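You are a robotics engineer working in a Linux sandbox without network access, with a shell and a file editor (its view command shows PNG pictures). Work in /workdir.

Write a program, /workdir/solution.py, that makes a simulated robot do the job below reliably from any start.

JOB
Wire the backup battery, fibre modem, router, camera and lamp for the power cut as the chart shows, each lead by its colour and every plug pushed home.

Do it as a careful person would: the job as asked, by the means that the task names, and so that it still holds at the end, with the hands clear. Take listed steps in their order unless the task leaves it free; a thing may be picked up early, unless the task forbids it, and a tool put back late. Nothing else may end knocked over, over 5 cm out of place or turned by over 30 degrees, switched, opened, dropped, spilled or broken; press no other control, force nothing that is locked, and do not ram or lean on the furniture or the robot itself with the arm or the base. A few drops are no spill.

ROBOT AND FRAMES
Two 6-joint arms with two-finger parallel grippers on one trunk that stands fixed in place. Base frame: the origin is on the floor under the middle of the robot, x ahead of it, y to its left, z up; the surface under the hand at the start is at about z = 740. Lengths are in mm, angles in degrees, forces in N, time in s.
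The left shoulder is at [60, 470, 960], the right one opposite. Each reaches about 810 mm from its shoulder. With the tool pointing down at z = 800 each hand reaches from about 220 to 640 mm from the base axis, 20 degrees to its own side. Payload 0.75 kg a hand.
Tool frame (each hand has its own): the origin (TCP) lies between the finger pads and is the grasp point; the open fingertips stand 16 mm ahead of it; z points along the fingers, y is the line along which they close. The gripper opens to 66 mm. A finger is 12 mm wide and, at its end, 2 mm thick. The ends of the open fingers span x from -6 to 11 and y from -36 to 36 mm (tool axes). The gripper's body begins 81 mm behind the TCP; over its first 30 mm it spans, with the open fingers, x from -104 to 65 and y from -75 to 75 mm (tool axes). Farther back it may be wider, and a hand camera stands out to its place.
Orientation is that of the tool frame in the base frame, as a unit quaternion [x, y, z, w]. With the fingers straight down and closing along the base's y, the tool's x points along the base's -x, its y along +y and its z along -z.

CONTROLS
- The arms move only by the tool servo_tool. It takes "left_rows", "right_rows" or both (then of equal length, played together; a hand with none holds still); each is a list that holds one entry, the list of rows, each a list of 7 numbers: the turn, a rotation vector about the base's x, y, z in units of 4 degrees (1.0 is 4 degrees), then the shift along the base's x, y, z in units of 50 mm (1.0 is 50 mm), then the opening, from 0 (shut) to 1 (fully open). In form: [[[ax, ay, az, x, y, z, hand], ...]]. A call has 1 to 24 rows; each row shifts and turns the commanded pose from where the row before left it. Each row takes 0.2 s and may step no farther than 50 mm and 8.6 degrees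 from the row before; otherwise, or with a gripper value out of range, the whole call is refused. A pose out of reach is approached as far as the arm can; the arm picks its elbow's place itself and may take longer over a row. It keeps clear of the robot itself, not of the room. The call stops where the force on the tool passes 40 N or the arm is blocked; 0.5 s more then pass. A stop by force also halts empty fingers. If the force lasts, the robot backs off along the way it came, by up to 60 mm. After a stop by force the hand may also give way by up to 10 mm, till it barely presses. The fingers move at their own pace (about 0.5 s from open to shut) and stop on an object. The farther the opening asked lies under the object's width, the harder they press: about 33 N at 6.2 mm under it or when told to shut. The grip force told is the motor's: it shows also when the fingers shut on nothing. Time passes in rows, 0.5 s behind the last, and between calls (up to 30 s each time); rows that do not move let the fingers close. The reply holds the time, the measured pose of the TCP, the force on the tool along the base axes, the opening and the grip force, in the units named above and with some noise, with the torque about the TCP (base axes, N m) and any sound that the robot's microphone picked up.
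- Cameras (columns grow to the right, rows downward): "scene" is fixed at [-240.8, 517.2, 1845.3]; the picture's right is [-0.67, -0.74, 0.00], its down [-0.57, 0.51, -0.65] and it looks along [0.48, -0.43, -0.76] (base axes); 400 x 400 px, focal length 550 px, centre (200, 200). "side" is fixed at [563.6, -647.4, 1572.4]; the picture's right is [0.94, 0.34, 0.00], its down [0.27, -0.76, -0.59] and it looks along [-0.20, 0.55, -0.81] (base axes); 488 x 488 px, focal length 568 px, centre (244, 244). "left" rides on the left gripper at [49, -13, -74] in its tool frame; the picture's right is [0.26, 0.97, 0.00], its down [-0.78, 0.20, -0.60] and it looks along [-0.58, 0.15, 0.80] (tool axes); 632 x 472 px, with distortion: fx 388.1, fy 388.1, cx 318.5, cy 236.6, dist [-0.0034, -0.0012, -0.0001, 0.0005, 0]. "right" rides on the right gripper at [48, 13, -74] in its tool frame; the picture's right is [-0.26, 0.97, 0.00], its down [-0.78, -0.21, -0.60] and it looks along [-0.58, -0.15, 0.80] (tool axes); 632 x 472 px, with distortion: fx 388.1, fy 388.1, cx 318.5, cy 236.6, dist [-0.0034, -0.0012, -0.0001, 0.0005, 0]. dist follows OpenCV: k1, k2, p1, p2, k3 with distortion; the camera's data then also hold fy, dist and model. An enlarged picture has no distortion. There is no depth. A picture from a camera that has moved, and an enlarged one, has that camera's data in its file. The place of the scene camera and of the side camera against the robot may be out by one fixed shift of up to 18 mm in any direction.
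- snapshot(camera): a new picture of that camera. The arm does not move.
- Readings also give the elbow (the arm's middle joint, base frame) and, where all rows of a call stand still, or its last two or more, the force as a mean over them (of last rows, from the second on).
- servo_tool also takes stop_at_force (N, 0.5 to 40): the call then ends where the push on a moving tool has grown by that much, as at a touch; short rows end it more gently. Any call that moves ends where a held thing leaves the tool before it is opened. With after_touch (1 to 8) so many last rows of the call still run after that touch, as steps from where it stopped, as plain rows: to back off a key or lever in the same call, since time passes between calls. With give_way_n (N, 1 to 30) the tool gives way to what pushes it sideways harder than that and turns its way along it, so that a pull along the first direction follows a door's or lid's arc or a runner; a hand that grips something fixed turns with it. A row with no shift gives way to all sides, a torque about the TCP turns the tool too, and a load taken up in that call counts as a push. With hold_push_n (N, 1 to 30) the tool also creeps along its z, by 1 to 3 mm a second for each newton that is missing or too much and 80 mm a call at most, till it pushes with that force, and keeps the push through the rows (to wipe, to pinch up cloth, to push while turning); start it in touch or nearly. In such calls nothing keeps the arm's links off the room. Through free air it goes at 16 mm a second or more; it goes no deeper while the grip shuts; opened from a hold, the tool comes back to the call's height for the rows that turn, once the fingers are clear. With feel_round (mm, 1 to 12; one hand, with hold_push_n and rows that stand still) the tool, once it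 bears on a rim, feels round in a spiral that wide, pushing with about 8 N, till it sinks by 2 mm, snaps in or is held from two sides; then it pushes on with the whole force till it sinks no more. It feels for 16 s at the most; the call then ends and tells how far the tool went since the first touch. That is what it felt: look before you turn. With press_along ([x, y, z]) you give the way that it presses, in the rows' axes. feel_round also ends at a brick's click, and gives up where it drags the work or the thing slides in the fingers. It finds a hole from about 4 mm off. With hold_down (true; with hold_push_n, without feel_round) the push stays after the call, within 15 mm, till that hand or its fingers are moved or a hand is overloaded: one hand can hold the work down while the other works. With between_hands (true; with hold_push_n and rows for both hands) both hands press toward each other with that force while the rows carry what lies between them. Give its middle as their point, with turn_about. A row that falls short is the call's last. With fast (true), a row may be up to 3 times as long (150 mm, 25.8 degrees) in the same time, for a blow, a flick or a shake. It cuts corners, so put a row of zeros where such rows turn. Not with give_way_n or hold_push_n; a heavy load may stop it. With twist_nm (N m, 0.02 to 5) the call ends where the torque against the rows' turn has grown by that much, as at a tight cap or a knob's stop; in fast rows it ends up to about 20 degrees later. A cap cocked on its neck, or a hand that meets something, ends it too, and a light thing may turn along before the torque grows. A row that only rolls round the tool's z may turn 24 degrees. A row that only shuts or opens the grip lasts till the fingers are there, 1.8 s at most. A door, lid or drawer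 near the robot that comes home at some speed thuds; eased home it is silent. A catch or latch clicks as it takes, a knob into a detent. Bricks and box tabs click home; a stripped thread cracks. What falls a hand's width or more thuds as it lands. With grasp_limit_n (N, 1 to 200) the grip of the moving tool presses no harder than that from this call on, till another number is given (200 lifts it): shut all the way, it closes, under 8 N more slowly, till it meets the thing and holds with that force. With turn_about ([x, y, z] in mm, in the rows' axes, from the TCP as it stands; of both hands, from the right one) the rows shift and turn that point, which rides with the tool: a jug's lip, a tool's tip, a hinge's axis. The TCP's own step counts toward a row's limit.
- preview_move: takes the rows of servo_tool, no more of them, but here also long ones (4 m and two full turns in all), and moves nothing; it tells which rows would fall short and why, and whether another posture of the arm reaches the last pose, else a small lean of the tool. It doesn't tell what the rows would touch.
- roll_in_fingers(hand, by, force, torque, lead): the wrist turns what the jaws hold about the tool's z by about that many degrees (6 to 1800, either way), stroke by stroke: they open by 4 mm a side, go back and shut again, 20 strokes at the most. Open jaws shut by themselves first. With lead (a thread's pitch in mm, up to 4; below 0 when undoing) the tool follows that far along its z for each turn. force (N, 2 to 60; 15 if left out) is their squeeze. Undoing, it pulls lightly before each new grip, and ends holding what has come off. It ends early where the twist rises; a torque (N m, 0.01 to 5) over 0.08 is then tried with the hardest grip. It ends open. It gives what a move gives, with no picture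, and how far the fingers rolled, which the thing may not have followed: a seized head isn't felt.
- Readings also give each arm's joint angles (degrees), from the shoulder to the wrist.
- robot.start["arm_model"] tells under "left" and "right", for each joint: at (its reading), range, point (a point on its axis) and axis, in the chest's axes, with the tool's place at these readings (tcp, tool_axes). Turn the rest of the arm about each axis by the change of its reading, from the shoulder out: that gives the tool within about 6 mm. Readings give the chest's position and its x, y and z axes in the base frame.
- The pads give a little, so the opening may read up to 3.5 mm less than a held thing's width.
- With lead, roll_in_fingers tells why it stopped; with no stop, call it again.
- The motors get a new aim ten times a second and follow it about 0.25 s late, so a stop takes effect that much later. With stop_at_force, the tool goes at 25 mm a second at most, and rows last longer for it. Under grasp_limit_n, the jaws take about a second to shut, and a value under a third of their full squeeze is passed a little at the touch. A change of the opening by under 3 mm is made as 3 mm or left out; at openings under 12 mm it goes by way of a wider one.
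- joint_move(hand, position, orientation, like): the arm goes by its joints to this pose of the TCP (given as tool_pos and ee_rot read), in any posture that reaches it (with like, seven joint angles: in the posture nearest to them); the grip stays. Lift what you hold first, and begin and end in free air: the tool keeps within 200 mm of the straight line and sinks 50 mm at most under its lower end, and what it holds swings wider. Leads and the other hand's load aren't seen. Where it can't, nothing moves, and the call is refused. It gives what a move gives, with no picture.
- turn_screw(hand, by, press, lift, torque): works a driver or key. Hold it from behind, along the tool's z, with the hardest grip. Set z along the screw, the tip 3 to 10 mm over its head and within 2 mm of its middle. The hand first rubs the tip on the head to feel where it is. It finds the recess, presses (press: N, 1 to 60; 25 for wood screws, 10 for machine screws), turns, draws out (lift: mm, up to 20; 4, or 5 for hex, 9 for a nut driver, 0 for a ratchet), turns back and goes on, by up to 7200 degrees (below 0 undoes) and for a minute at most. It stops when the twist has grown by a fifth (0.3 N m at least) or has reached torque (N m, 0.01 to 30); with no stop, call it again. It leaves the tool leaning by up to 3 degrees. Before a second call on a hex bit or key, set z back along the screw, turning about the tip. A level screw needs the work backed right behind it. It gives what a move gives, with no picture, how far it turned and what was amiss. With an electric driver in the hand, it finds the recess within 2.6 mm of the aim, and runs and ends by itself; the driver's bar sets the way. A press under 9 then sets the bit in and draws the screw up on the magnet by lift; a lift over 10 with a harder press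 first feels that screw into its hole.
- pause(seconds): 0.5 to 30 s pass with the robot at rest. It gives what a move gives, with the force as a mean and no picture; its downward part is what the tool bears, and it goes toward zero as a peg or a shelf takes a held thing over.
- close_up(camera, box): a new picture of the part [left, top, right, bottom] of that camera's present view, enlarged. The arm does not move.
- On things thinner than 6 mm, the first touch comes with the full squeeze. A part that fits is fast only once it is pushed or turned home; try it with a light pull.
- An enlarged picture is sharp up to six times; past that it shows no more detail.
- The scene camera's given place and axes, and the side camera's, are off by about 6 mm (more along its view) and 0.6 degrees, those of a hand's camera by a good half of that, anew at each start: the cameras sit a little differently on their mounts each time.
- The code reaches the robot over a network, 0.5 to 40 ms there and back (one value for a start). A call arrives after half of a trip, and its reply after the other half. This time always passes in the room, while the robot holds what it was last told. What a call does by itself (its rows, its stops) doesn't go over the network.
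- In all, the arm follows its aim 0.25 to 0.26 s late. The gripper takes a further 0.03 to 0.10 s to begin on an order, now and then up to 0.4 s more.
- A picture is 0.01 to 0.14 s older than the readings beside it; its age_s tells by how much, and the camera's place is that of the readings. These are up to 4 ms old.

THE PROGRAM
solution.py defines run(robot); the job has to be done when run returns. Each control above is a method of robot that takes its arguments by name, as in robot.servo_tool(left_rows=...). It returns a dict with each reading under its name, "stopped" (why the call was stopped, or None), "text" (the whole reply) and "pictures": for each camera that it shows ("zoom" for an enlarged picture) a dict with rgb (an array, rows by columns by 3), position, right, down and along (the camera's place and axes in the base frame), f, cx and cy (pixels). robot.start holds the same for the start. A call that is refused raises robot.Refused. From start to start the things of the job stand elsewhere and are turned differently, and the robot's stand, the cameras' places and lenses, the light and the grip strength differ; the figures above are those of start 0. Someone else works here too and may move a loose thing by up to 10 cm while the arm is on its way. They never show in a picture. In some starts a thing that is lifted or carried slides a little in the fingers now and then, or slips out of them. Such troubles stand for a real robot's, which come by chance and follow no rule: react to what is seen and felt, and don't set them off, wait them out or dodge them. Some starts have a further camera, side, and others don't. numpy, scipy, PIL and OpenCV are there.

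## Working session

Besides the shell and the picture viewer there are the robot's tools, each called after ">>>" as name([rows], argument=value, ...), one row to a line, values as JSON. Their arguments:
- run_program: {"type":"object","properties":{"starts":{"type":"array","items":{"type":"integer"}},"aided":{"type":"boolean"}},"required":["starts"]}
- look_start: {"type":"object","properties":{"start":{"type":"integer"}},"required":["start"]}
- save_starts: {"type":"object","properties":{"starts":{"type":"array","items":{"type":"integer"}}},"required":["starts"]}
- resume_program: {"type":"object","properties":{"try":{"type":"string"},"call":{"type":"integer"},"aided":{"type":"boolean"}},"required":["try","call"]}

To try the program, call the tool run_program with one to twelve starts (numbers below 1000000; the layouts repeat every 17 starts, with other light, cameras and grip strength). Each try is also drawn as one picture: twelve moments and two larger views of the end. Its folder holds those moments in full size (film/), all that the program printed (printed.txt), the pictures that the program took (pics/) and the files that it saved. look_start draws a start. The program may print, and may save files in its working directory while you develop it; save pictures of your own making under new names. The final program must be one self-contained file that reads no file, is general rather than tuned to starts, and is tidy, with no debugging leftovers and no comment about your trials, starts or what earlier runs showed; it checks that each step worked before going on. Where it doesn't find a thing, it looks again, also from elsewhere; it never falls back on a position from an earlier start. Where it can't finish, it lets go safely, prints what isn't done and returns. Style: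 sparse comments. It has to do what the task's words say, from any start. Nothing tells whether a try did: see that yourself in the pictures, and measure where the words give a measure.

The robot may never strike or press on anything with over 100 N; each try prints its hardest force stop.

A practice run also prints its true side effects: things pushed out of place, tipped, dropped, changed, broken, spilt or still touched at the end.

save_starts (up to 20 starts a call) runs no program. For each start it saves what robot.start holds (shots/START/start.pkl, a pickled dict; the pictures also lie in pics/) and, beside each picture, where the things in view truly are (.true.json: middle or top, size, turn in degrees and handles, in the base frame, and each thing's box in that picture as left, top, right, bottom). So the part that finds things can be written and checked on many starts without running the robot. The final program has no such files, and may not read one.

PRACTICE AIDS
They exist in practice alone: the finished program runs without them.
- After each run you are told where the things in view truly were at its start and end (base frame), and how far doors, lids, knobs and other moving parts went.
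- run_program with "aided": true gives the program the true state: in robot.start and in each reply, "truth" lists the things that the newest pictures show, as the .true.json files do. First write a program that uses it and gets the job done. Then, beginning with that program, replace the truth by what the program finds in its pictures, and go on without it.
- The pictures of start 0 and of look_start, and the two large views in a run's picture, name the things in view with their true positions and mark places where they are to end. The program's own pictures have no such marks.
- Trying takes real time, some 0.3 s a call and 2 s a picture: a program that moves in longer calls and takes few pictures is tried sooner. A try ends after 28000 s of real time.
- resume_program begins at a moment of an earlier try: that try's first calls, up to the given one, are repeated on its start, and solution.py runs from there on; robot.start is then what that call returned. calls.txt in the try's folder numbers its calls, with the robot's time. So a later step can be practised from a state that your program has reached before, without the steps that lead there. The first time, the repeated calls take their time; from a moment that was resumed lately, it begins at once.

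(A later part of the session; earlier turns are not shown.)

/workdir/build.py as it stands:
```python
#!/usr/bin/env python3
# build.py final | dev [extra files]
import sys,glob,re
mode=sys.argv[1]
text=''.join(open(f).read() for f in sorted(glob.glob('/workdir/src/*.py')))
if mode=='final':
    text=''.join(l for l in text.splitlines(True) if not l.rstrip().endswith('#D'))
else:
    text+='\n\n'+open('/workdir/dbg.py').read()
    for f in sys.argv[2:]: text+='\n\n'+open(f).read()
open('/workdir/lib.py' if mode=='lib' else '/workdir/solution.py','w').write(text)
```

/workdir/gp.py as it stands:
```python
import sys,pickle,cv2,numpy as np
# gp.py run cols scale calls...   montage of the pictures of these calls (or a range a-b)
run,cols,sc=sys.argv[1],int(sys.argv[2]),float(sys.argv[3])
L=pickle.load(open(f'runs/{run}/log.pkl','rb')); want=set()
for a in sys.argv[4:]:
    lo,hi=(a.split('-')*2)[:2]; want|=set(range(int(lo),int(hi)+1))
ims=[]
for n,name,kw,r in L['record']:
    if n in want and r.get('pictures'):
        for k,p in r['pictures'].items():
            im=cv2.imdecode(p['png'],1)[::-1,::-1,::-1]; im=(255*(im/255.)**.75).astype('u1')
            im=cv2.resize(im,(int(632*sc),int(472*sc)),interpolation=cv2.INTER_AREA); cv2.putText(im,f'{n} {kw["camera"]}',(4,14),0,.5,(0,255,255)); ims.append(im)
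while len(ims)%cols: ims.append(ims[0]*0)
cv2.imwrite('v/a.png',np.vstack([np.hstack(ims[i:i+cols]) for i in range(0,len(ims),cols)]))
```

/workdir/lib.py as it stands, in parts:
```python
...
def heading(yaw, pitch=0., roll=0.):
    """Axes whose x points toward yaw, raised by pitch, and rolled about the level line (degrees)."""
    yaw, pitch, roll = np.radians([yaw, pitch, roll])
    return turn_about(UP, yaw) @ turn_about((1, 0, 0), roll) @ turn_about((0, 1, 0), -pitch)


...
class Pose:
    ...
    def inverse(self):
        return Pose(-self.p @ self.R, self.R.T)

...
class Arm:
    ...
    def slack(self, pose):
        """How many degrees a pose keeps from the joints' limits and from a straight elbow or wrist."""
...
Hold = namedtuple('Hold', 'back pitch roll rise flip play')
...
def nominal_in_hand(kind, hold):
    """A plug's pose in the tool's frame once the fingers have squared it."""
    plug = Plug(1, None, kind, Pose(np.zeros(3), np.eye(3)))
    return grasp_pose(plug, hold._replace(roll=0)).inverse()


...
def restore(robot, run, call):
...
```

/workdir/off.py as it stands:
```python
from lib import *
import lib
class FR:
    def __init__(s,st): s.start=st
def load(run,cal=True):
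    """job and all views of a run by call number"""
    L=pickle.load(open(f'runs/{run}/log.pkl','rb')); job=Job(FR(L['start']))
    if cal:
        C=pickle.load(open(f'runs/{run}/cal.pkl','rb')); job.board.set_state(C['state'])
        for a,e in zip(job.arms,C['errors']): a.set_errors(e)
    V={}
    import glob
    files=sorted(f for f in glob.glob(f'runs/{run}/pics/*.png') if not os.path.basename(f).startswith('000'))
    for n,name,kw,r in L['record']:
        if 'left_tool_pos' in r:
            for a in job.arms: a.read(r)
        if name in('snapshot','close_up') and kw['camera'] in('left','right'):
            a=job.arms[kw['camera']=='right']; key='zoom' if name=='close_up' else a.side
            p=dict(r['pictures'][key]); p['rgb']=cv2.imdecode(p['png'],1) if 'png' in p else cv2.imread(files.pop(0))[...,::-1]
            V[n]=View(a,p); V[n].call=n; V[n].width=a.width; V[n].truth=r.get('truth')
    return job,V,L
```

View /workdir/v/a.png

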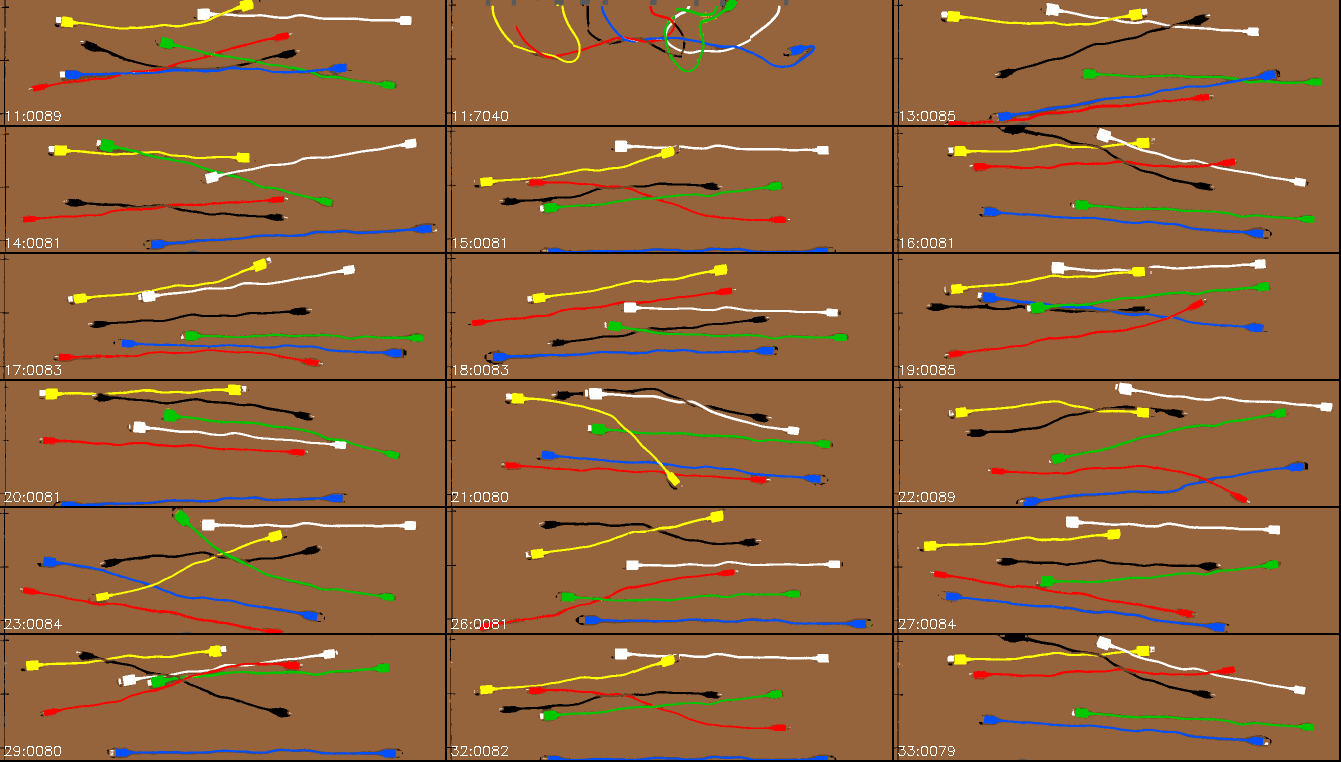

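```bash
cd /workdir && python3 sm.py -a 021 019 | grep " s[0-9]" | grep -v "\*" | grep -v "does not go in" | cut -c1-200; echo; python3 sm.py -a 021 019 | grep -o "\* F[0-9]*" | sort | uniq -c | sort -k3.2n; grep -n "PLAN" runs/021_start27/dbg.txt | grep black | cut -c1-150
```

```text
   206 BAC bla c18 r 12,30,20;6 i61 p59 g10.1 h94 s0.9 !! 237 the right arm was held up: stopped in row 4 (right hand): 
   579 ROU bla c18 l 9,30,0;6 i86 p64 g10.7 h100 s1.0 s1.0 s0.0 F14 x-0.9
   1873 ROU blu c35 l 9,30,0;6 i56 p44 g10.8 h53 s0.7
   236 CAM whi c18 r 12,20,10;6 i89 p67 g12.5 h77 roll-6 s1.3 s0.3 F26 x-3.4 held-up F0 x-3.6 h83 !! 295 the white plug has slipped
   1869 BAC red c2 r 12,25,0;6 i96 p84 g10.8 h98 s1.6
   86 FIB yel c2 l 12,25,0;6 i77 p66 g12.9 h99 s0.4 F12 x-12.8 h100 s0.2 F40 x0.1 OUT6.1 p71 g12.9 F32 x-3.5 held-up F0 x-3.7 !! 188 the left arm was held up: stopped in row 5 (left hand): th
   914 FIB red c36 l 16,25,0;3 i77 p74 g10.4 h38 s0.1 F7 x11.1 None:FIBRE9V RESYNC
   976 BAC red c6 r 12,25,0;6 i89 p79 g10.7 h93 s0.5 F26 x-7.2 held-up F0 x-3.1 h100 !! 1027 the red plug has slipped
   1524 CAM blu c47 r 9,25,-10;6 i61 p64 g10.8 h62 s1.0 s0.6 F30 x-9.7 held-up F0 x-9.8 h80 roll-5 !! 1577 the blue plug has slipped
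   87 FIB yel c7 l 12,25,-10;6 i86 p80 g13.3 h98 roll11 s0.2 F34 x-10.9 h95 s0.4 F26 x-10.2 held-up F0 x5.5 None:FIBRELAN
   807 ROU bla c21 l 9,30,0;3 i89 p34 g10.7 h22 s2.2 s1.1 s0.3 F14 x-6.3 held-up F0 x-4.3 h28 s1.3 s0.3 F26 x3.6 None:ROUTER12V
   445 BAC whi c23 r 12,30,0;6 i93 p56 g15.9 h56 s0.1 F26 x-2.4 held-up F0 x-0.2
   254 CAM whi c34 r 16,25,20;3 i85 p86 g11.9 h97 s0.3 F28 x-4.2 held-up F0 x-2.7 h73 roll18 s0.6 F28 x-4.1 held-up F0 x0.6 None:CAMERA5V
   457 ROU bla c21 l 12,25,0;6 i56 p57 g10.9 h89 s3.6 s3.9 s3.3 !! 496 the left arm was held up: stopped in row 2 (left hand): th
   301 CAM whi c32 r 12,20,20;6 i86 p79 g12.3 h100 roll-13 s0.6 F26 x3.2
   970 BAC bla c6 r 16,30,0;6 i76 p67 g10.6 h66 s0.5 F12 x-4.5 held-up F0 x-1.1
   355 BAC gre c13 r 9,30,0;6 i69 p42 g15.8 h71 s7.8 s5.6 s5.0 !! 393 the right arm was held up: stopped in row 2 (right hand): 
   287 FIB yel c15 l 12,25,-10;6 i84 p82 g12.9 h92 s0.4 F36 x-2.2 h96 !! 328 the yellow plug has slipped
   359 LAM gre c2 r 12,25,0;6 i95 p80 g11.8 h78 s0.4 F12 x-6.0 h81 !! 395 the right arm was held up: stopped in row 4 (right hand): 
   672 LAM gre c27 r 16,20,0;6 i87 p79 g11.9 h85 roll6 s0.3 F12 x-7.6 h81 s0.2 F44 x1.0 OUT3.7 !! 740 a pose is out of reach

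      1 * F30
      1 * F32
      1 * F36
      1 * F38
      1 * F40
      1 * F46
      1 * F7
      4 * F28
     10 * F9
     12 * F26
     13 * F24
     21 * F12
     23 * F22
     38 * F14
     41 * F18
     41 * F20
     44 * F16
193:PLAN 357 Socket(device='BACKUP', label='12V', y=23, kind='barrel', colour='black') 10 right (16, 25, 0, 0.7, 0, 3) None
236:PLAN 430 Socket(device='ROUTER', label='12V', y=0, kind='barrel', colour='black') 23 left (18, -10, -30, 0.7, 0, 6) [-70. 260.   6.]
251:PLAN 467 Socket(device='ROUTER', label='12V', y=0, kind='barrel', colour='black') 10 left (12, 40, 0, 0.7, 0, 6) None
289:PLAN 537 Socket(device='ROUTER', label='12V', y=0, kind='barrel', colour='black') 12 left (16, 35, 0, 0.7, 0, 6) None
311:PLAN 579 Socket(device='ROUTER', label='12V', y=0, kind='barrel', colour='black') 18 left (9, 30, 0, 0.7, 0, 6) None
```

```bash
cd /workdir && cat t26.py; python3 t26.py 2>&1 | tail -60 | cut -c1-200
```

```text
import sys,re,glob,numpy as np
f=lambda l:[float(x) for x in re.findall(r'-?\d+\.?\d*(?:e-?\d+)?',l)]
LEN={'network':14,'barrel':10,'usb-a':10,'usb-c':7}
rows=[]
for run in [r for a in sys.argv[1:] for r in glob.glob(f'runs/{a}*')]:
    cur=None
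    for l in open(run+'/dbg.txt'):
        t=l.strip()
        if t.startswith('PLAN'): kind=re.search(r"kind='([\w-]+)'",t)[1]; call=t.split()[1]; side=re.search(r'\) \d+ (\w+)',t)[1]
        if t.startswith('grip'): g=f(t)[0]
        if t.startswith('held'): h=f(t)
        if t.startswith('settled'): cur=dict(run=run[5:],call=call,kind=kind,side=side,g=g,h=h,P=[],snap=0,s=f(t))
        if cur is None: continue
        if t.startswith('NOTE') and 'snap' in t: cur['snap']=1
        if t.startswith('push'):
            v=f(t)
            if v[0]==0: cur['end']=v; rows.append(cur); cur=None
            else: cur['P'].append(v)
import pickle; pickle.dump(rows,open('ins.pkl','wb'))
for kind in LEN:
    R=[r for r in rows if r['kind']==kind and r['P'] and not(kind=='network' and r['g']<12)]
    ok=[r for r in R if r['snap']]; print('==',kind,len(R),'snapped',len(ok))
    for F in (1.5,5,9,12,16):
        d=[p[1]+LEN[kind] for r in ok for p in r['P'] if p[0]==F]
        print('  F',F,'depth pct',np.percentile(d,[0,3,10,25,50,90]).round(1),len(d))
    print('  snap force',np.percentile([r['P'][-1][0] for r in ok],[0,10,50,90,100]))
    for r in R:
        if not r['snap']:
            d={p[0]:p[1]+LEN[kind] for p in r['P']}
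            print('   ',r['run'][:3]+r['run'][9:],r['call'],r['side'][0],'h%.2f'%r['h'][0],'roll%.0f'%r['h'][4],'yz',r['P'][0][2:4],[round(d[k],1) for k in (1.5,5,9,12,16,20) if k in d],'end%.1f'%r['end'][1])
== network 0 snapped 0
Traceback (most recent call last):
  File "/workdir/t26.py", line 25, in <module>
    print('  F',F,'depth pct',np.percentile(d,[0,3,10,25,50,90]).round(1),len(d))
                              ~~~~~~~~~~~~~^^^^^^^^^^^^^^^^^^^^^
IndexError: index -1 is out of bounds for axis 0 with size 0
```

```bash
cd /workdir && python3 t26.py 019 021 2>&1 | cut -c1-150; sed -n 311,335p runs/021_start27/dbg.txt | cut -c1-170
```

```text
== network 99 snapped 85
  F 1.5 depth pct [0.1 0.7 1.5 2.3 2.9 4.4] 85
  F 5 depth pct [0.3 1.  2.3 3.9 4.8 7.5] 85
  F 9 depth pct [ 1.   1.6  4.6  7.1  7.7 10.1] 85
  F 12 depth pct [ 1.4  2.3  5.9  8.   8.7 11.5] 83
  F 16 depth pct [ 1.6  4.9  7.   8.9  9.9 13.2] 67
  snap force [ 9.  12.8 18.  24.  30. ]
    01919 143 l h0.94 roll-5 yz [0.69, -0.58] [2.8, 4.5, 4.6, 4.7, 4.8, 4.9] end-9.3
    01919 143 l h0.96 roll1 yz [-0.75, 0.32] [3.3, 3.5, 3.5, 4.6, 4.7, 4.8] end-9.3
    01919 814 l h0.70 roll-2 yz [-0.96, -0.53] [2.2, 2.2, 2.7, 3.8, 3.9, 3.9] end-3.6
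    01919 814 l h0.90 roll-0 yz [-0.85, 0.56] [3.2, 5.6, 7.1, 7.7, 9.1, 9.4] end-4.6
    01921 287 l h0.92 roll-4 yz [0.61, -0.44] [1.7, 1.8, 2.0, 2.0, 2.4, 2.7] end-2.2
    01913 87 l h0.98 roll11 yz [-0.26, -0.52] [0.8, 1.0, 1.2, 2.1, 2.3, 2.7] end-11.4
    01913 87 l h0.95 roll-1 yz [-0.37, -0.42] [1.4, 1.6, 1.8, 1.9, 2.0, 2.7] end5.5
    01916 218 l h0.62 roll-12 yz [1.12, -1.42] [3.3, 3.9, 4.0, 3.8, 4.1, 4.0] end-10.4
    01916 218 l h0.87 roll7 yz [-0.57, -0.72] [3.1, 3.4, 3.9, 4.0, 4.2, 5.4] end-8.7
    02135 86 l h0.99 roll0 yz [-0.33, -1.33] [0.9, 1.0, 1.1, 1.2] end-13.2
    02135 86 l h1.00 roll0 yz [-0.47, -0.06] [1.1, 1.1, 1.3, 1.5, 2.2, 2.3] end-0.0
    02135 1403 l h0.97 roll5 yz [-0.44, -0.13] [0.7, 0.8, 0.9, 1.0] end-13.2
    02135 1403 l h0.97 roll-1 yz [-0.52, -0.51] [0.1, 0.1, 0.0, 0.1] end-14.2
    02130 86 l h0.74 roll-6 yz [0.62, -0.62] [4.3, 4.5, 4.7, 4.8, 4.9, 5.0] end-9.3
== barrel 95 snapped 83
  F 1.5 depth pct [0.3 0.6 1.3 2.3 2.9 3.7] 83
  F 5 depth pct [0.4 1.5 2.5 3.1 4.  5.2] 83
  F 9 depth pct [0.5 2.9 3.7 4.4 5.3 6.8] 83
  F 12 depth pct [2.  3.6 4.5 5.2 6.  9.1] 80
  F 16 depth pct [2.2 4.2 5.  6.  6.7 9.9] 62
  snap force [ 9. 12. 18. 24. 40.]
    01919 970 r h0.66 roll-0 yz [-0.34, -0.06] [2.2, 4.3, 5.2, 5.5] end-1.1
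    01914 807 l h0.22 roll-0 yz [0.01, -0.34] [3.1, 3.3, 3.5, 3.6, 4.2] end-4.3
    01914 807 l h0.29 roll0 yz [-0.45, -1.48] [2.0, 2.1, 2.3, 3.0, 3.4, 6.6] end3.2
    02137 914 l h0.38 roll-0 yz [3.12, 0.56] [7.1, 12.9] end12.2
    02137 976 r h0.93 roll-0 yz [0.88, -2.66] [1.7, 1.8, 2.4, 2.4, 2.7, 2.6] end-3.1
    02137 1101 l h0.21 roll-0 yz [-0.63, 0.16] [1.7, 1.9, 2.4, 2.8, 3.4, 4.2] end-5.6
    02127 579 l h1.00 roll0 yz [0.19, 0.09] [5.4, 6.8, 8.2, 8.8] end-0.9
    02129 534 r h0.80 roll0 yz [1.0, -2.74] [0.2, 1.0, 1.8, 1.9, 3.3, 3.8] end-6.5
    02129 534 r h0.75 roll0 yz [0.48, -2.13] [-0.3, 0.3, 1.2, 1.6, 2.7, 3.2] end-7.6
    02129 669 l h0.77 roll-0 yz [-1.08, -1.11] [1.3, 1.4, 1.6, 1.8, 2.2, 2.2] end-7.7
    02129 669 l h0.80 roll-0 yz [-0.88, -0.53] [1.5, 1.7, 1.9, 1.9, 2.5, 2.4] end-7.4
    02129 771 l h0.36 roll0 yz [-0.41, -1.88] [-0.6, -0.6, 0.3, 0.8] end-9.4
== usb-a 61 snapped 40
  F 1.5 depth pct [-0.4 -0.   0.5  1.   1.8  2.4] 40
  F 5 depth pct [-0.   0.3  0.9  1.7  2.5  3.8] 40
  F 9 depth pct [1.  1.9 2.5 2.8 3.9 5.1] 40
  F 12 depth pct [2.4 2.7 3.1 3.9 4.9 6.5] 40
  F 16 depth pct [3.2 3.5 4.2 4.5 5.5 8.5] 31
  snap force [12. 14. 19. 26. 34.]
    01918 399 r h0.77 roll0 yz [0.57, 0.2] [2.0, 2.4, 3.3, 4.2] end-5.7
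    01918 399 r h0.78 roll0 yz [0.54, 0.29] [2.2, 2.3, 2.6, 3.8] end-6.1
    01919 363 r h0.96 roll7 yz [0.8, -0.43] [2.0, 2.7, 2.7, 2.8, 2.9, 3.0] end-2.0
    01919 363 r h0.93 roll-2 yz [1.16, 0.54] [2.3, 3.4, 3.9, 3.8, 3.8, 4.0] end-0.1
    01921 177 r h0.59 roll17 yz [0.32, -0.96] [2.1, 2.3, 2.6, 2.5, 3.1, 3.3] end-7.3
    01921 177 r h0.85 roll-18 yz [1.3, 0.23] [3.2, 4.9, 6.3, 6.3, 7.4, 7.8] end-1.4
    01914 144 r h0.96 roll8 yz [0.47, -0.38] [1.6, 2.3, 2.9, 4.5, 4.6, 4.8] end4.4
    01920 249 r h0.89 roll1 yz [0.59, 0.32] [3.2, 3.3, 3.7, 5.1] end-5.0
    01920 249 r h0.66 roll-0 yz [0.59, -0.47] [2.5, 2.7, 3.0, 3.4] end-6.0
    01915 139 r h0.99 roll5 yz [0.88, 0.37] [3.0, 4.0, 4.2, 4.2, 4.2, 4.4] end-5.7
    01915 139 r h0.93 roll-2 yz [1.12, 0.38] [1.9, 2.9, 4.0, 4.3, 4.5, 5.0] end-3.4
    01915 242 r h0.92 roll1 yz [-0.17, 0.19] [4.5, 5.7, 5.9, 6.2, 6.8, 7.0] end-1.6
    01915 242 r h0.94 roll-0 yz [0.25, 0.69] [3.5, 4.8, 5.6, 6.2, 6.6, 7.4] end-1.7
    01915 344 r h0.91 roll1 yz [0.67, 0.07] [3.7, 4.7, 6.1, 6.5, 6.9, 7.1] end-1.6
    01915 344 r h0.92 roll0 yz [1.16, -0.27] [2.7, 2.8, 3.2, 3.2, 3.3, 3.3] end-7.3
    01915 445 r h0.56 roll0 yz [0.91, -0.1] [3.6, 4.7, 5.1, 6.2, 7.0, 7.2] end-0.2
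    01915 749 r h0.79 roll1 yz [-0.24, -2.71] [0.2, 0.4, 0.5, 0.7] end-9.5
    02124 442 r h0.77 roll-6 yz [2.87, -2.49] [-1.4, -1.4, -1.0, -1.0] end-11.2
    02124 442 r h0.93 roll7 yz [1.58, -1.85] [-0.6, -0.5, -0.4, -0.5] end-10.9
    02128 266 r h0.45 roll-1 yz [0.47, -0.67] [3.1, 3.3, 3.5, 3.6, 3.9, 4.1] end-5.6
    02128 266 r h0.50 roll2 yz [0.87, -0.29] [2.9, 2.8, 3.0, 3.2, 3.3, 3.5] end-4.8
== usb-c 66 snapped 42
  F 1.5 depth pct [-0.1  0.1  0.5  1.5  1.8  2.6] 42
  F 5 depth pct [0.3 0.6 1.  1.8 2.2 3.6] 42
  F 9 depth pct [0.3 0.8 1.8 2.3 3.2 5.2] 41
  F 12 depth pct [1.3 1.5 2.2 2.6 3.9 5.7] 36
  F 16 depth pct [1.9 2.  2.5 3.1 4.6 7.6] 21
  snap force [ 7.  9. 15. 20. 24.]
    01917 254 r h0.97 roll1 yz [1.98, -1.08] [1.7, 1.8, 1.8, 1.9, 2.0, 2.1] end-2.7
    01917 254 r h0.73 roll18 yz [0.65, -0.03] [1.5, 1.7, 1.8, 1.8, 2.2, 2.5] end0.6
    01918 314 r h0.99 roll-0 yz [0.76, -2.01] [-1.5, -1.5, -1.4, -1.4] end-8.5
    01918 314 r h0.97 roll-0 yz [1.0, -1.95] [-1.3, -1.3, -1.2, -1.2] end-8.3
    01919 301 r h1.00 roll-13 yz [0.53, -1.02] [0.1, 0.8, 1.0, 1.7, 1.8, 2.0] end3.1
    01923 329 r h0.92 roll-1 yz [0.3, -2.47] [-0.8, -0.7, -0.6, -0.5] end-7.6
    01923 329 r h0.94 roll-1 yz [0.16, -1.5] [-0.5, -0.5, -0.5, -0.4] end-7.7
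    01923 672 r h0.85 roll6 yz [-0.45, -1.8] [-0.6, -0.7, -0.6, -0.6] end-7.6
    01923 672 r h0.81 roll-0 yz [-0.21, -0.77] [0.9, 1.0, 1.3, 1.5, 1.8, 1.9] end0.7
    01922 359 r h0.78 roll0 yz [0.52, -1.56] [-0.2, -0.1, 0.5, 1.0] end-6.0
    01913 407 r h0.85 roll-0 yz [-0.04, -1.98] [-0.9, -0.9, -0.8, -0.8] end-7.9
    01913 407 r h0.87 roll-0 yz [0.46, -2.15] [-0.9, -0.9, -0.9, -0.9] end-8.0
    01913 558 r h0.79 roll-0 yz [0.16, -1.56] [-0.4, -0.3, -0.2, -0.2] end-7.3
    01913 558 r h0.83 roll1 yz [0.16, -2.28] [-0.8, -0.8, -0.8, -0.7] end-8.0
    01913 643 r h0.88 roll0 yz [-0.37, -1.96] [-0.6, -0.5, -0.4, -0.4] end-7.6
    01913 643 r h0.93 roll-0 yz [-0.5, -2.75] [-0.5, -0.4, -0.4, -0.4] end-7.4
    02135 800 r h0.88 roll-0 yz [0.52, -1.79] [-0.2, -0.2, -0.1, -0.2] end-7.5
    02126 514 r h0.80 roll-0 yz [-0.19, -2.63] [-1.1, -1.2, -1.1, -1.0] end-8.2
    02126 514 r h0.83 roll-0 yz [0.24, -2.88] [-1.3, -1.2, -1.2, -1.1] end-8.2
    02132 552 r h0.77 roll6 yz [-1.11, -2.83] [-0.9, -0.9, -0.9, -0.7] end-7.8
    02130 236 r h0.77 roll-6 yz [0.29, -0.43] [0.7, 1.5, 1.8, 2.6, 3.0, 3.5] end-3.6
    02130 531 r h0.92 roll0 yz [-0.16, -1.41] [0.0, 0.1, 0.1, 0.2] end-7.7
    02130 531 r h0.91 roll0 yz [-0.28, -1.57] [0.4, 0.2, 0.3, 0.3] end-6.8
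    02131 464 r h0.67 roll6 yz [-0.29, -0.57] [2.1, 2.8, 3.3, 3.8, 4.0, 4.2] end-2.4
PLAN 579 Socket(device='ROUTER', label='12V', y=0, kind='barrel', colour='black') 18 left (9, 30, 0, 0.7, 0, 6) None
   fit 581 v2 black barrel 0.64 [ 0.18  0.   -0.42 -1.67 -0.58 -0.33]
   at grasp [ 0.01  0.32 -0.73] [-0.46 -0.84 -0.44]
   grip 10.7 12
   plug at [-88.74 261.59   5.76] in hand [-5.65 -0.   18.85]
   fit 595 v1 black barrel 0.50 [ 0.06 -0.   -0.03  0.    1.18 -0.97]
   fit 595 v1 black barrel 1.00 [ 2.17  0.33 -0.3   0.01  4.17 -0.18]
   held 1.0 [ 2.17  0.05 -1.5 ] [ 0.05  5.35 -1.15]
   socket [-0.   -0.17 -0.34] 10.7
CHECKPOINT 595
   settled 0.9632997100976123 [-1.59  0.93 -0.24] [-0.21 -0.29  0.06]
   settled 0.993572616601591 [-1.29  0.91  0.39] [-0.48 -0.01 -0.18]
   settled 0.0428758775931402 [-2.    0.04 -0.  ] [-0.01 -0.18 -0.06]
   push 1.5 [-4.62  0.19  0.09] [-0.33 -0.23 -0.15] [ 1.1 -3.7  2.5] 10.7
   push 3 [-3.64 -0.05  0.28] [-0.31 -0.12 -0.33] [-15.3  14.5   3.8] 10.7
   push 5 [-3.18  0.2   0.13] [-0.25  0.   -0.35] [-16.3  12.5   3.4] 10.7
   push 7 [-2.18 -0.1   0.21] [-0.14 -0.13 -0.42] [-19.8  13.8   2.9] 10.7
   push 9 [-1.75 -0.2   0.17] [ 0.2   0.07 -0.21] [-24.3  15.3   4.8] 10.7
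   push 12 [-1.15 -0.2  -0.19] [ 0.09  0.02 -0.26] [-12.9  -5.2   3.1] 10.7
   push 14 [-0.9  -0.23 -0.14] [ 0.11 -0.04 -0.27] [-31.2  15.9   4. ] 10.7
   push 0 [-0.92  0.07 -0.15] [ 0.03 -0.05 -0.03] [-9.5  8.6  6.2] 10.7
   fit 634 v1 black barrel 0.53 [-1.11 -0.76  0.27 -0.02  0.7   1.2 ]
   gap 1.1129901800210091 ROUTER 12V
CHECKPOINT 649
   option FIBRE 9V red 0.84 [-134.12  341.96] 66 145 (2, 'left', (12, 25, 0, 0.7, 0, 6))
```

```bash
cd /workdir && cat t24.py; ./build.py lib; grep -h "dangle" runs/021_start29/dbg.txt | head -60 | cut -c1-100
```

```text
from off import *
import glob,io,contextlib
for run in sorted(glob.glob('runs/019_start*')):
    run=run[5:]
    ck=sorted(int(f.split('ck')[-1][:-4]) for f in glob.glob(f'runs/{run}/ck*.pkl'))[0]
    class R:
        start=None; calls=0
        def pause(s,**k): pass
    job,_=restore(R(),run,ck); pl=job.planner(); out=[]
    for plug,socket in pl.pairs():
        plan=pl.direct(plug,socket,job.arms)
        if not plan: continue
        arm=plan.arm; ih=nominal_in_hand(plug.kind,plan.hold); arm.width=12; worst=[0]
        arm.q=arm.joints_for(grasp_pose(plug,plan.hold).shifted(UP*60))
        def follow(path,arm=arm):
            T=[arm.tool(q) for q in path]; a,b=T[0].p,T[-1].p; d=unit(b-a)
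            worst[0]=max(worst[0],max(np.linalg.norm(np.cross(t.p-a,d)) for t in T)); arm.q=path[-1]
        arm.follow=follow; job.active=arm; buf=io.StringIO()
        try:
            with contextlib.redirect_stdout(buf): job.draw_out(plan,ih)
            ch=np.abs([eval(l[l.index('('):]) for l in buf.getvalue().splitlines()]).max(0)
            if ch[1]>60 or ch[2]>45 or worst[0]>40: out.append(f'{plug.colour[:3]}{socket.device[:3]}{arm.side[0]} dy{ch[1]} t{ch[2]} off{worst[0]:.0f}')
        except Trouble as t: out.append(f'{plug.colour[:3]}{socket.device[:3]} FAIL')
    print(run[9:],'; '.join(out))
   dangle [-140.  376.  170.] 72 20 (0, 0, 0, 0)
   dangle [-140.  376.  256.] 54 45 (0, 0, 0, 0)
   dangle [-140.  376.  391.] 54 60 (0, 0, 0, 0)
   dangle [-170.  144.  391.] 60 60 (0, 0, -15, 0)
   dangle [-169.  161.  339.] 60 60 (0, 0, -15, 0)
   dangle [-158.  292.  263.] 60 35 (0, 0, 0, 0)
   dangle [-153.  368.  152.] 60 15 (0, 0, 0, 0)
   dangle [-140. -348.  170.] -69 20 (0, 0, 0, 0)
   dangle [-140. -348.  343.] -52 45 (0, 0, 0, 0)
   dangle [-140. -348.  478.] -52 60 (0, 0, 0, 0)
   dangle [-120.  -71.  478.] -60 60 (0, 0, 30, 20)
   dangle [-122.  -93.  424.] -60 60 (0, 0, 15, 20)
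   dangle [-137. -256.  329.] -60 35 (0, 0, 0, 0)
   dangle [-146. -351.  191.] -60 15 (0, 0, 0, 0)
   dangle [-140. -238.  170.] -66 20 (0, 0, 0, 0)
   dangle [-140. -238.  291.] -49 45 (0, 0, 0, 0)
   dangle [-140. -238.  426.] -49 60 (0, 0, 0, 0)
   dangle [-130.  -45.  426.] -60 60 (0, 30, 15, 20)
   dangle [-132.  -94.  373.] -60 60 (0, 0, 15, 0)
   dangle [-145. -238.  290.] -60 35 (0, 0, 0, 0)
   dangle [-152. -322.  168.] -60 15 (0, 0, 0, 0)
   dangle [-192.  339.  170.] 72 20 (0, 0, 0, 0)
   dangle [-192.  339.  387.] 54 45 (0, 0, 0, 0)
   dangle [-192.  339.  522.] 54 60 (0, 0, 0, 0)
   dangle [-120.  -13.  522.] 60 60 (0, 0, -45, 40)
   dangle [-122.   11.  467.] 60 60 (0, 30, -30, 20)
   dangle [-137.  191.  363.] 60 35 (0, 0, 0, 0)
   dangle [-145.  296.  210.] 60 15 (0, 0, 0, 0)
   dangle [-140.  307.  170.] 26 20 (0, 0, 0, 0)
   dangle [-140.  307.  297.] 20 45 (0, 0, 0, 0)
   dangle [-140.  307.  432.] 20 60 (0, 0, 0, 0)
   dangle [-160.  -59.  432.] 60 60 (0, 0, -45, 40)
   dangle [-159.  -40.  379.] 60 60 (0, 0, -45, 0)
   dangle [-154.  107.  294.] 60 35 (0, 0, -15, 0)
   dangle [-151.  192.  170.] 60 15 (0, 0, 0, 0)
   dangle [-270. -360.  170.] -72 20 (0, 0, 0, 0)
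   dangle [-270. -360.  426.] -54 45 (0, 0, 0, -20)
   dangle [-270. -360.  561.] -54 60 (0, 0, 15, 0)
   dangle [-220.   52.  561.] -60 60 (0, 0, 70, 20)
   dangle [-214.   27.  506.] -60 60 (0, 0, 45, 40)
   dangle [-171. -164.  392.] -60 35 (0, 0, 15, 0)
   dangle [-145. -275.  227.] -60 15 (0, 0, 0, 0)
```

```bash
cd /workdir && cat off.py; cat > t30.py <<'E'
from off import *
class R:
    start=None; calls=0
job,_=restore(R(),'021_start24',81); arm=job.arms[0]; print(job.board.state[:5], np.degrees(arm.limits).round().tolist())
ih=nominal_in_hand('network',Hold(12,25,0,.7,0,6))
for X in (270,320,370):
  for H in (380,440,500,550):
    print('X',X,'H',H)
    for yaw in (90,70,-70,-90):
        row=''
        for y in range(-200,421,40):
            ok=[p for p in range(0,111,10) if arm.slack(Pose([X,y,740+H],heading(yaw,p))@Pose([50,0,0],np.eye(3))@ih.inverse())>5]
            row+=' %3d-%-3d'%(min(ok),max(ok)) if ok else '    .   '
        print('  %4d'%yaw,row)
print('      ',''.join('%8d'%y for y in range(-200,421,40)))
E
python3 t30.py
```

```text
from lib import *
import lib
class FR:
    def __init__(s,st): s.start=st
def load(run,cal=True):
    """job and all views of a run by call number"""
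    L=pickle.load(open(f'runs/{run}/log.pkl','rb')); job=Job(FR(L['start']))
    if cal:
        C=pickle.load(open(f'runs/{run}/cal.pkl','rb')); job.board.set_state(C['state'])
        for a,e in zip(job.arms,C['errors']): a.set_errors(e)
    V={}
    import glob
    files=sorted(f for f in glob.glob(f'runs/{run}/pics/*.png') if not os.path.basename(f).startswith('000'))
    for n,name,kw,r in L['record']:
        if 'left_tool_pos' in r:
            for a in job.arms: a.read(r)
        if name in('snapshot','close_up') and kw['camera'] in('left','right'):
            a=job.arms[kw['camera']=='right']; key='zoom' if name=='close_up' else a.side
            p=dict(r['pictures'][key]); p['rgb']=cv2.imdecode(p['png'],1) if 'png' in p else cv2.imread(files.pop(0))[...,::-1]
            V[n]=View(a,p); V[n].call=n; V[n].width=a.width; V[n].truth=r.get('truth')
    return job,V,L
[488.4  -45.64 739.45  -0.33   0.12] [[-175.0, 175.0], [-104.0, 70.0], [2.0, 178.0], [-175.0, 175.0], [-105.0, 126.0], [-175.0, 175.0]]
X 270 H 380
    90     .       .       .       .       .       .       .       .       .       .       .       .      0-0     0-0     0-0     0-10 
    70     .       .       .       .       .       .       .       .       .       .      0-0     0-10    0-10    0-20    0-30    0-40 
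   -70   50-50   40-50   30-40   20-40   10-40    0-40    0-60    0-60    0-70    0-70    0-60    0-60    0-60    0-60    0-60    0-60 
   -90   50-80   40-80   30-80   20-80   10-80    0-90    0-90    0-100   0-100   0-110   0-80    0-70    0-70    0-80    0-80    0-60 
X 270 H 440
    90     .       .       .       .       .       .       .       .       .       .       .       .       .       .       .       .   
    70     .       .       .       .       .       .       .       .       .       .       .       .       .       .      0-0     0-10 
   -70   60-60   50-50   40-50   30-50   20-50   10-50    0-50    0-70    0-70    0-80    0-80    0-70    0-70    0-70    0-80    0-80 
   -90   60-90   50-80   40-80   30-90   20-90   10-90    0-90    0-100   0-100   0-110   0-100   0-90    0-90    0-90    0-80    0-50 
X 270 H 500
    90     .       .       .       .       .       .       .       .       .       .       .       .       .       .       .       .   
    70     .       .       .       .       .       .       .       .       .       .       .       .       .       .       .       .   
   -70   70-70   60-60   50-60   40-60   30-60   20-60   20-70   10-80    0-80    0-90    0-90    0-90    0-90    0-90    0-90    0-100
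   -90   70-90   60-90   50-90   40-90   30-90   30-90   20-100  10-100   0-100   0-110   0-110   0-110   0-110   0-110   0-110   0-40 
X 270 H 550
    90     .       .       .       .       .       .       .       .       .       .       .       .       .       .       .       .   
    70     .       .       .       .       .       .       .       .       .       .       .       .       .       .       .       .   
   -70     .     70-70   60-60   50-60   40-60   40-60   30-80   20-80   20-90   10-90   10-100   0-100   0-110   0-110   0-110  10-110
   -90   90-100  70-90   60-90   50-90   50-90   40-100  30-100  30-100  20-100  10-110  10-110  10-110  10-110  10-110  20-110 100-110
X 320 H 380
    90     .       .       .       .       .       .       .       .       .       .       .       .      0-0     0-0     0-10    0-20 
    70     .       .       .       .       .       .       .       .       .       .      0-0     0-10    0-20    0-30    0-40    0-60 
   -70   50-50   40-50   30-50   20-50   10-60   10-60    0-60    0-70    0-80    0-80    0-70    0-70    0-70    0-70    0-70    0-80 
   -90   60-90   50-90   40-90   30-90   20-90   10-90    0-100   0-100   0-110   0-110   0-110   0-110   0-100   0-90    0-90    0-70 
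X 320 H 440
    90     .       .       .       .       .       .       .       .       .       .       .       .       .       .       .       .   
    70     .       .       .       .       .       .       .       .       .       .       .       .       .      0-0     0-20    0-40 
   -70   60-60   50-60   40-50   30-50   20-70   20-70   10-70    0-80    0-80    0-90    0-100   0-90    0-90    0-90    0-90    0-100
   -90   70-90   60-90   50-90   40-90   30-90   20-100  10-100   0-100   0-110   0-110   0-110   0-110   0-110   0-100   0-90    0-70 
X 320 H 500
    90     .       .       .       .       .       .       .       .       .       .       .       .       .       .       .       .   
    70     .       .       .       .       .       .       .       .       .       .       .       .       .       .       .       .   
   -70   70-70   60-60   50-60   40-60   40-70   30-70   20-80   20-80   10-90    0-90    0-100   0-100   0-110   0-110   0-110   0-110
   -90   80-100  70-100  60-90   50-100  40-100  30-100  30-100  20-100  10-110   0-110   0-110   0-110   0-110   0-110   0-110   0-90 
X 320 H 550
    90     .       .       .       .       .       .       .       .       .       .       .       .       .       .       .       .   
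    70     .       .       .       .       .       .       .       .       .       .       .       .       .       .       .       .   
   -70     .     70-70   60-70   50-80   50-80   40-80   30-80   30-90   20-90   20-100  10-100  10-110  10-110  10-110  10-110  10-110
   -90     .     80-100  70-100  60-100  50-100  40-100  40-100  30-100  30-110  20-110  20-110  10-110  10-110  10-110  20-110  40-110
X 370 H 380
    90     .       .       .       .       .       .       .       .       .       .       .       .      0-0     0-10    0-20    0-30 
    70     .       .       .       .       .       .       .       .       .       .      0-0     0-20    0-30    0-50    0-60    0-70 
   -70   60-60   50-50   40-50   30-60   20-70   10-70    0-70    0-80    0-80    0-90    0-100   0-110   0-110   0-100   0-100   0-100
   -90   70-90   50-90   40-90   30-90   20-100  20-100  10-100   0-110   0-110   0-110   0-110   0-110   0-100   0-100   0-90    0-80 
X 370 H 440
    90     .       .       .       .       .       .       .       .       .       .       .       .       .       .       .      0-0  
    70     .       .       .       .       .       .       .       .       .       .       .       .       .      0-20    0-50    0-70 
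   -70     .     60-60   50-70   40-70   30-70   20-70   20-80   10-80    0-90    0-90    0-100   0-110   0-110   0-110   0-110   0-110
   -90   80-100  70-100  50-100  40-100  40-100  30-100  20-100  10-110   0-110   0-110   0-110   0-110   0-110   0-110   0-100   0-90 
X 370 H 500
    90     .       .       .       .       .       .       .       .       .       .       .       .       .       .       .       .   
    70     .       .       .       .       .       .       .       .       .       .       .       .       .       .       .     20-90 
   -70     .     70-80   60-80   50-80   40-80   40-80   30-80   20-90   20-90   10-100   0-100   0-110   0-110   0-110   0-110   0-110
   -90     .     80-100  70-100  60-100  50-100  40-100  30-100  30-110  20-110  20-110  10-110   0-110   0-110   0-110   0-110  10-100
X 370 H 550
    90     .       .       .       .       .       .       .       .       .       .       .       .       .       .       .       .   
    70     .       .       .       .       .       .       .       .       .    100-100    .       .       .       .     70-100  50-110
   -70     .       .     70-70   60-80   50-80   50-90   40-90   30-90   30-90   20-100  20-100  20-110  10-110  10-110  10-110  10-110
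   -90     .    100-110  80-100  70-100  60-100  50-100  50-110  40-110  40-110  30-110  30-110  20-110  20-110  20-110  20-110  30-110
           -200    -160    -120     -80     -40       0      40      80     120     160     200     240     280     320     360     400
```

```bash
cd /workdir && grep -H "left the tool" runs/02[01]*/dbg.txt runs/019*/dbg.txt | grep NOTE | cut -c1-220; grep -n "fit .* v[12] " runs/021_start24/dbg.txt | awk '{print $3,$4,$5,$6,$7}' | uniq -w4 | head -50 | tr '\n' ';'
```

```text
runs/021_start26/dbg.txt:  NOTE 237 431.3 stopped in row 4 (right hand): the held thing left the tool; the commanded pose is now the measured one ['stopped in row 4 (right hand): the held thing left the tool; the command
runs/021_start33/dbg.txt:  NOTE 514 816.5 stopped in row 6 (right hand): the held thing left the tool; the commanded pose is now the measured one ['stopped in row 6 (right hand): the held thing left the tool; the command
runs/019_start15/dbg.txt:  NOTE 697 1028.9 stopped in row 5 (right hand): the held thing left the tool; the commanded pose is now the measured one ['stopped in row 5 (right hand): the held thing left the tool; the comman
83 v1 yellow network 0.88;85 v2 yellow network 0.82;104 v1 yellow network 0.99;127 v1 yellow network 0.87;145 v1 yellow network 0.90;147 v2 yellow network 0.80;161 v1 yellow network 0.99;184 v1 yellow network 0.84;202 v1 red barrel 0.94;204 v2 red barrel 0.89;223 v1 red barrel 1.00;247 v1 red barrel 0.85;264 v1 red barrel 0.91;266 v2 red barrel 0.85;280 v1 red barrel 1.00;303 v1 red barrel 0.87;321 v1 black barrel 0.64;323 v2 black barrel 0.68;342 v1 black barrel 0.98;366 v1 black barrel 0.95;383 v1 black barrel 0.67;385 v2 black barrel 0.73;399 v1 black barrel 1.00;425 v1 black barrel 0.69;442 v1 white usb-a 0.55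;444 v2 white usb-a 0.55;467 v1 white usb-a 0.20;488 v1 white usb-a 0.80;517 v1 white usb-a 0.14;519 v1 white usb-a 0.16;521 v1 white usb-a 0.23;539 v1 white usb-a 0.76;541 v2 white usb-a 0.78;562 v1 white usb-a 1.00;587 v1 white usb-a 0.79;605 v1 white usb-c 0.82;607 v2 white usb-c 0.78;621 v1 white usb-c 0.92;643 v1 white usb-c 0.63;662 v1 green usb-a 0.89;664 v2 green usb-a 0.80;685 v1 green usb-a 0.94;716 v1 green usb-a 0.80;734 v1 green usb-c 0.86;736 v2 green usb-c 0.84;750 v1 green usb-c 0.77;771 v1 green usb-c 0.68;789 v1 blue network 0.82;791 v2 blue network 0.59;811 v1 blue network 0.86;
```

```bash
cd /workdir && python3 gp.py 021_start24 4 0.5 83 85 145 147 539 541 662 664 605 607 789 791 852 854 734 736; python3 sm.py -a 021_start26 021_start33 | cut -c1-190; grep -B12 "left the tool" runs/021_start26/dbg.txt | cut -c1-150 | head -16;  grep -B8 "left the tool" runs/021_start33/dbg.txt | cut -c1-150 | head -10
```

```text
== 021_start26 yybbbwwggggrrBBB t2925 calls 1059 gaps -0.8..1.3
   83 FIB yel c3 l 12,25,0;6 i66 p65 g13.0 h99 s0.3* F18 x-0.1
   147 ROU yel c3 l 12,25,0;6 i90 p81 g12.7 h98 s0.5* F20 x-1.6
   206 BAC bla c18 r 12,30,20;6 i61 p59 g10.1 h94 s0.9 !! 237 the right arm was held up: stopped in row 4 (right hand): 
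    None:BACKUP12V
   262 ROU bla c9 l 16,25,-10;6 i67 p61 g10.3 h100 s0.4* F14 x0.4
   323 BAC bla c13 r 16,35,0;6 i67 p41 g10.6 h92 s0.5* F16 x0.1
   381 BAC whi c4 r 12,30,0;6 i85 p75 g15.8 h100 s1.0 s0.7* F18 x-4.3 held-up F0 x-2.0
   456 CAM whi c2 r 12,25,0;6 i81 p66 g11.8 h97 s0.1* F16 x0.6
   514 LAM gre c3 r 12,25,0;6 i83 p76 g12.0 h80 s0.7 F12 x-8.0 h83 s0.3 F12 x-8.1 !! 575 the green plug does not go in
    None:LAMP5V
   607 BAC gre c6 r 12,25,0;6 i85 p79 g15.8 h99 s0.4* F26 x0.3
   677 LAM gre c8 r 16,20,0;6 i84 p56 g11.8 h71 roll-5 !! 693 the green plug has slipped
   720 LAM gre c14 r 9,45,0;6 i86 p75 g11.8 h94 s0.8* F14 x-0.4
   776 FIB red c3 l 12,25,0;6 i100 p79 g10.3 h100 s1.1 s0.1* F20 x-0.9
   850 BAC red c5 l 12,35,0;6 i97 p83 g10.3 h100 s0.6* F14 x-0.1
   907 CAM blu c5 r 12,35,0;6 i89 !! 909 the blue plug is not where it was
   927 ROU blu c2 l 12,25,0;6 i87 p80 g13.0 h93 s0.3* F20 x-0.1
   991 CAM blu c10 r 16,25,0;6 i87 p84 g12.7 h100 s0.3* F24 x-0.5
== 021_start33 yybbbrrwwwwwwggBB t2926 calls 1100 gaps -1.8..1.8
   81 FIB yel c2 l 12,25,0;6 i84 p81 g13.0 h99 s0.4* F18 x-2.1
   146 ROU yel c5 l 12,25,0;3 i89 p82 g12.8 h99 s0.7* F16 x-0.9
   203 BAC bla c2 r 12,25,0;6 i75 p73 g10.5 h100 s0.5* F22 x2.0
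   275 ROU bla c32 l 9,25,0;3 i38 p43 g11.0 !! 287 the left arm was held up: stopped in row 6 (left hand): th
    held-up
   310 ROU bla c3 l 12,30,0;6 i68 p56 g10.8 h88 s0.8* F22 x0.3
   371 FIB red c7 l 12,25,-10;6 i95 p88 g10.5 h98 s0.8* F38 x1.3
   439 BAC red c20 r 16,25,0;3 i91 p80 g10.5 h100 s1.0 s0.8* F12 x0.7
   503 BAC whi c3 r 12,25,0;6 i100 p75 g16.0 !! 514 the right arm was held up: stopped in row 6 (right hand): 
    RESYNC
   534 CAM whi c3 r 12,25,0;6 i87 p82 g12.0 h76 s0.5* F20 x0.1 RESYNC
   606 BAC whi c39 r 9,35,0;3 i38 !! 609 the white plug is not where it was
    RESYNC RESYNC
   635 BAC whi c47 r 9,30,10;3 i40 !! 637 the white plug is not where it was
    RESYNC !! 663 the white plug is no longer where it was
    None:LAMP5V None:CAMERALAN None:BACKUPUSBB None:BACKUPUSBA None:ROUTERLAN !! 732 the white plug is no longer where it was
   757 BAC whi c55 r 12,40,10;3 i42 !! 760 the white plug is not where it was
   786 BAC whi c50 r 16,20,0;3 i42 p30 g16.0 h96 s0.7* F20 x-0.4
   846 LAM gre c6 r 12,20,0;6 i89 p83 g11.8 h77 s0.1* F14 x-0.9 RESYNC
   910 BAC gre c11 r 16,20,0;6 i84 p80 g15.8 h84 s0.2* F16 x-0.3 RESYNC
   968 CAM blu c2 r 12,25,0;6 i80 p80 g13.0 h95 s0.8* F30 x1.1
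   1038 ROU blu c8 l 12,25,0;6 i87 p82 g12.8 h88 s0.9* F12 x-0.4
   dangle [-140. -189.  170.] -72 20 (0, 0, 0, 0)
   dangle [-140. -189.  297.] -54 45 (0, 0, 0, 0)
   dangle [-140. -189.  432.] -54 60 (0, 0, 0, 0)
   dangle [-80.  58. 432.] -60 60 (0, 0, 70, 0)
   dangle [-89.  41. 379.] -60 60 (0, 30, 45, 20)
   dangle [-156.  -90.  294.] -60 35 (0, 0, 15, 0)
   dangle [-168. -115.  170.] -60 15 (0, 0, 0, 0)
   fit 227 v1 black barrel 0.94 [ 0.2   0.36 -0.58  0.15  0.36 -1.34]
   held 0.94 [ 0.2   0.08 -0.65] [ 0.15  0.36 -1.34]
   socket [ 0.   -0.01  0.06] 10.1
CHECKPOINT 227
   settled 0.9092969410623396 [-1.81  0.5  -0.76] [-0.13  0.38  0.3 ]
  NOTE 237 431.3 stopped in row 4 (right hand): the held thing left the tool; the commanded pose is now the measured one ['stopped in row 4 (right han
TROUBLE 237 the right arm was held up: stopped in row 4 (right hand): the held thing left the tool; the commanded pose is now the measured one
   option LAMP 5V green 0.90 [-189.1  -409.44] -96 141 (6, 'right', (12, 20, 0, 0.7, 0, 6))
   fit 503 v1 white usb-a 0.85 [-0.2  -0.23  1.54  1.09 -1.59 -2.17]
   fit 503 v1 white usb-a 1.00 [-0.34  1.96  2.18 -0.07 -3.71  4.27]
PLAN 503 Socket(device='BACKUP', label='USB A', y=-23, kind='usb-a', colour='white') 3 right (12, 25, 0, 0.7, 0, 6) None
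   fit 505 v2 white usb-a 0.75 [-0.25  0.07  0.03 -0.99 -2.04 -0.16]
   at grasp [-0.43 -0.18 -0.44] [-0.52  0.65 -0.1 ]
   grip 16.0 17
   plug at [-82.69 128.06   8.34] in hand [-7.58  0.   19.75]
  NOTE 514 816.5 stopped in row 6 (right hand): the held thing left the tool; the commanded pose is now the measured one ['stopped in row 6 (right han
TROUBLE 514 the right arm was held up: stopped in row 6 (right hand): the held thing left the tool; the commanded pose is now the measured one
```

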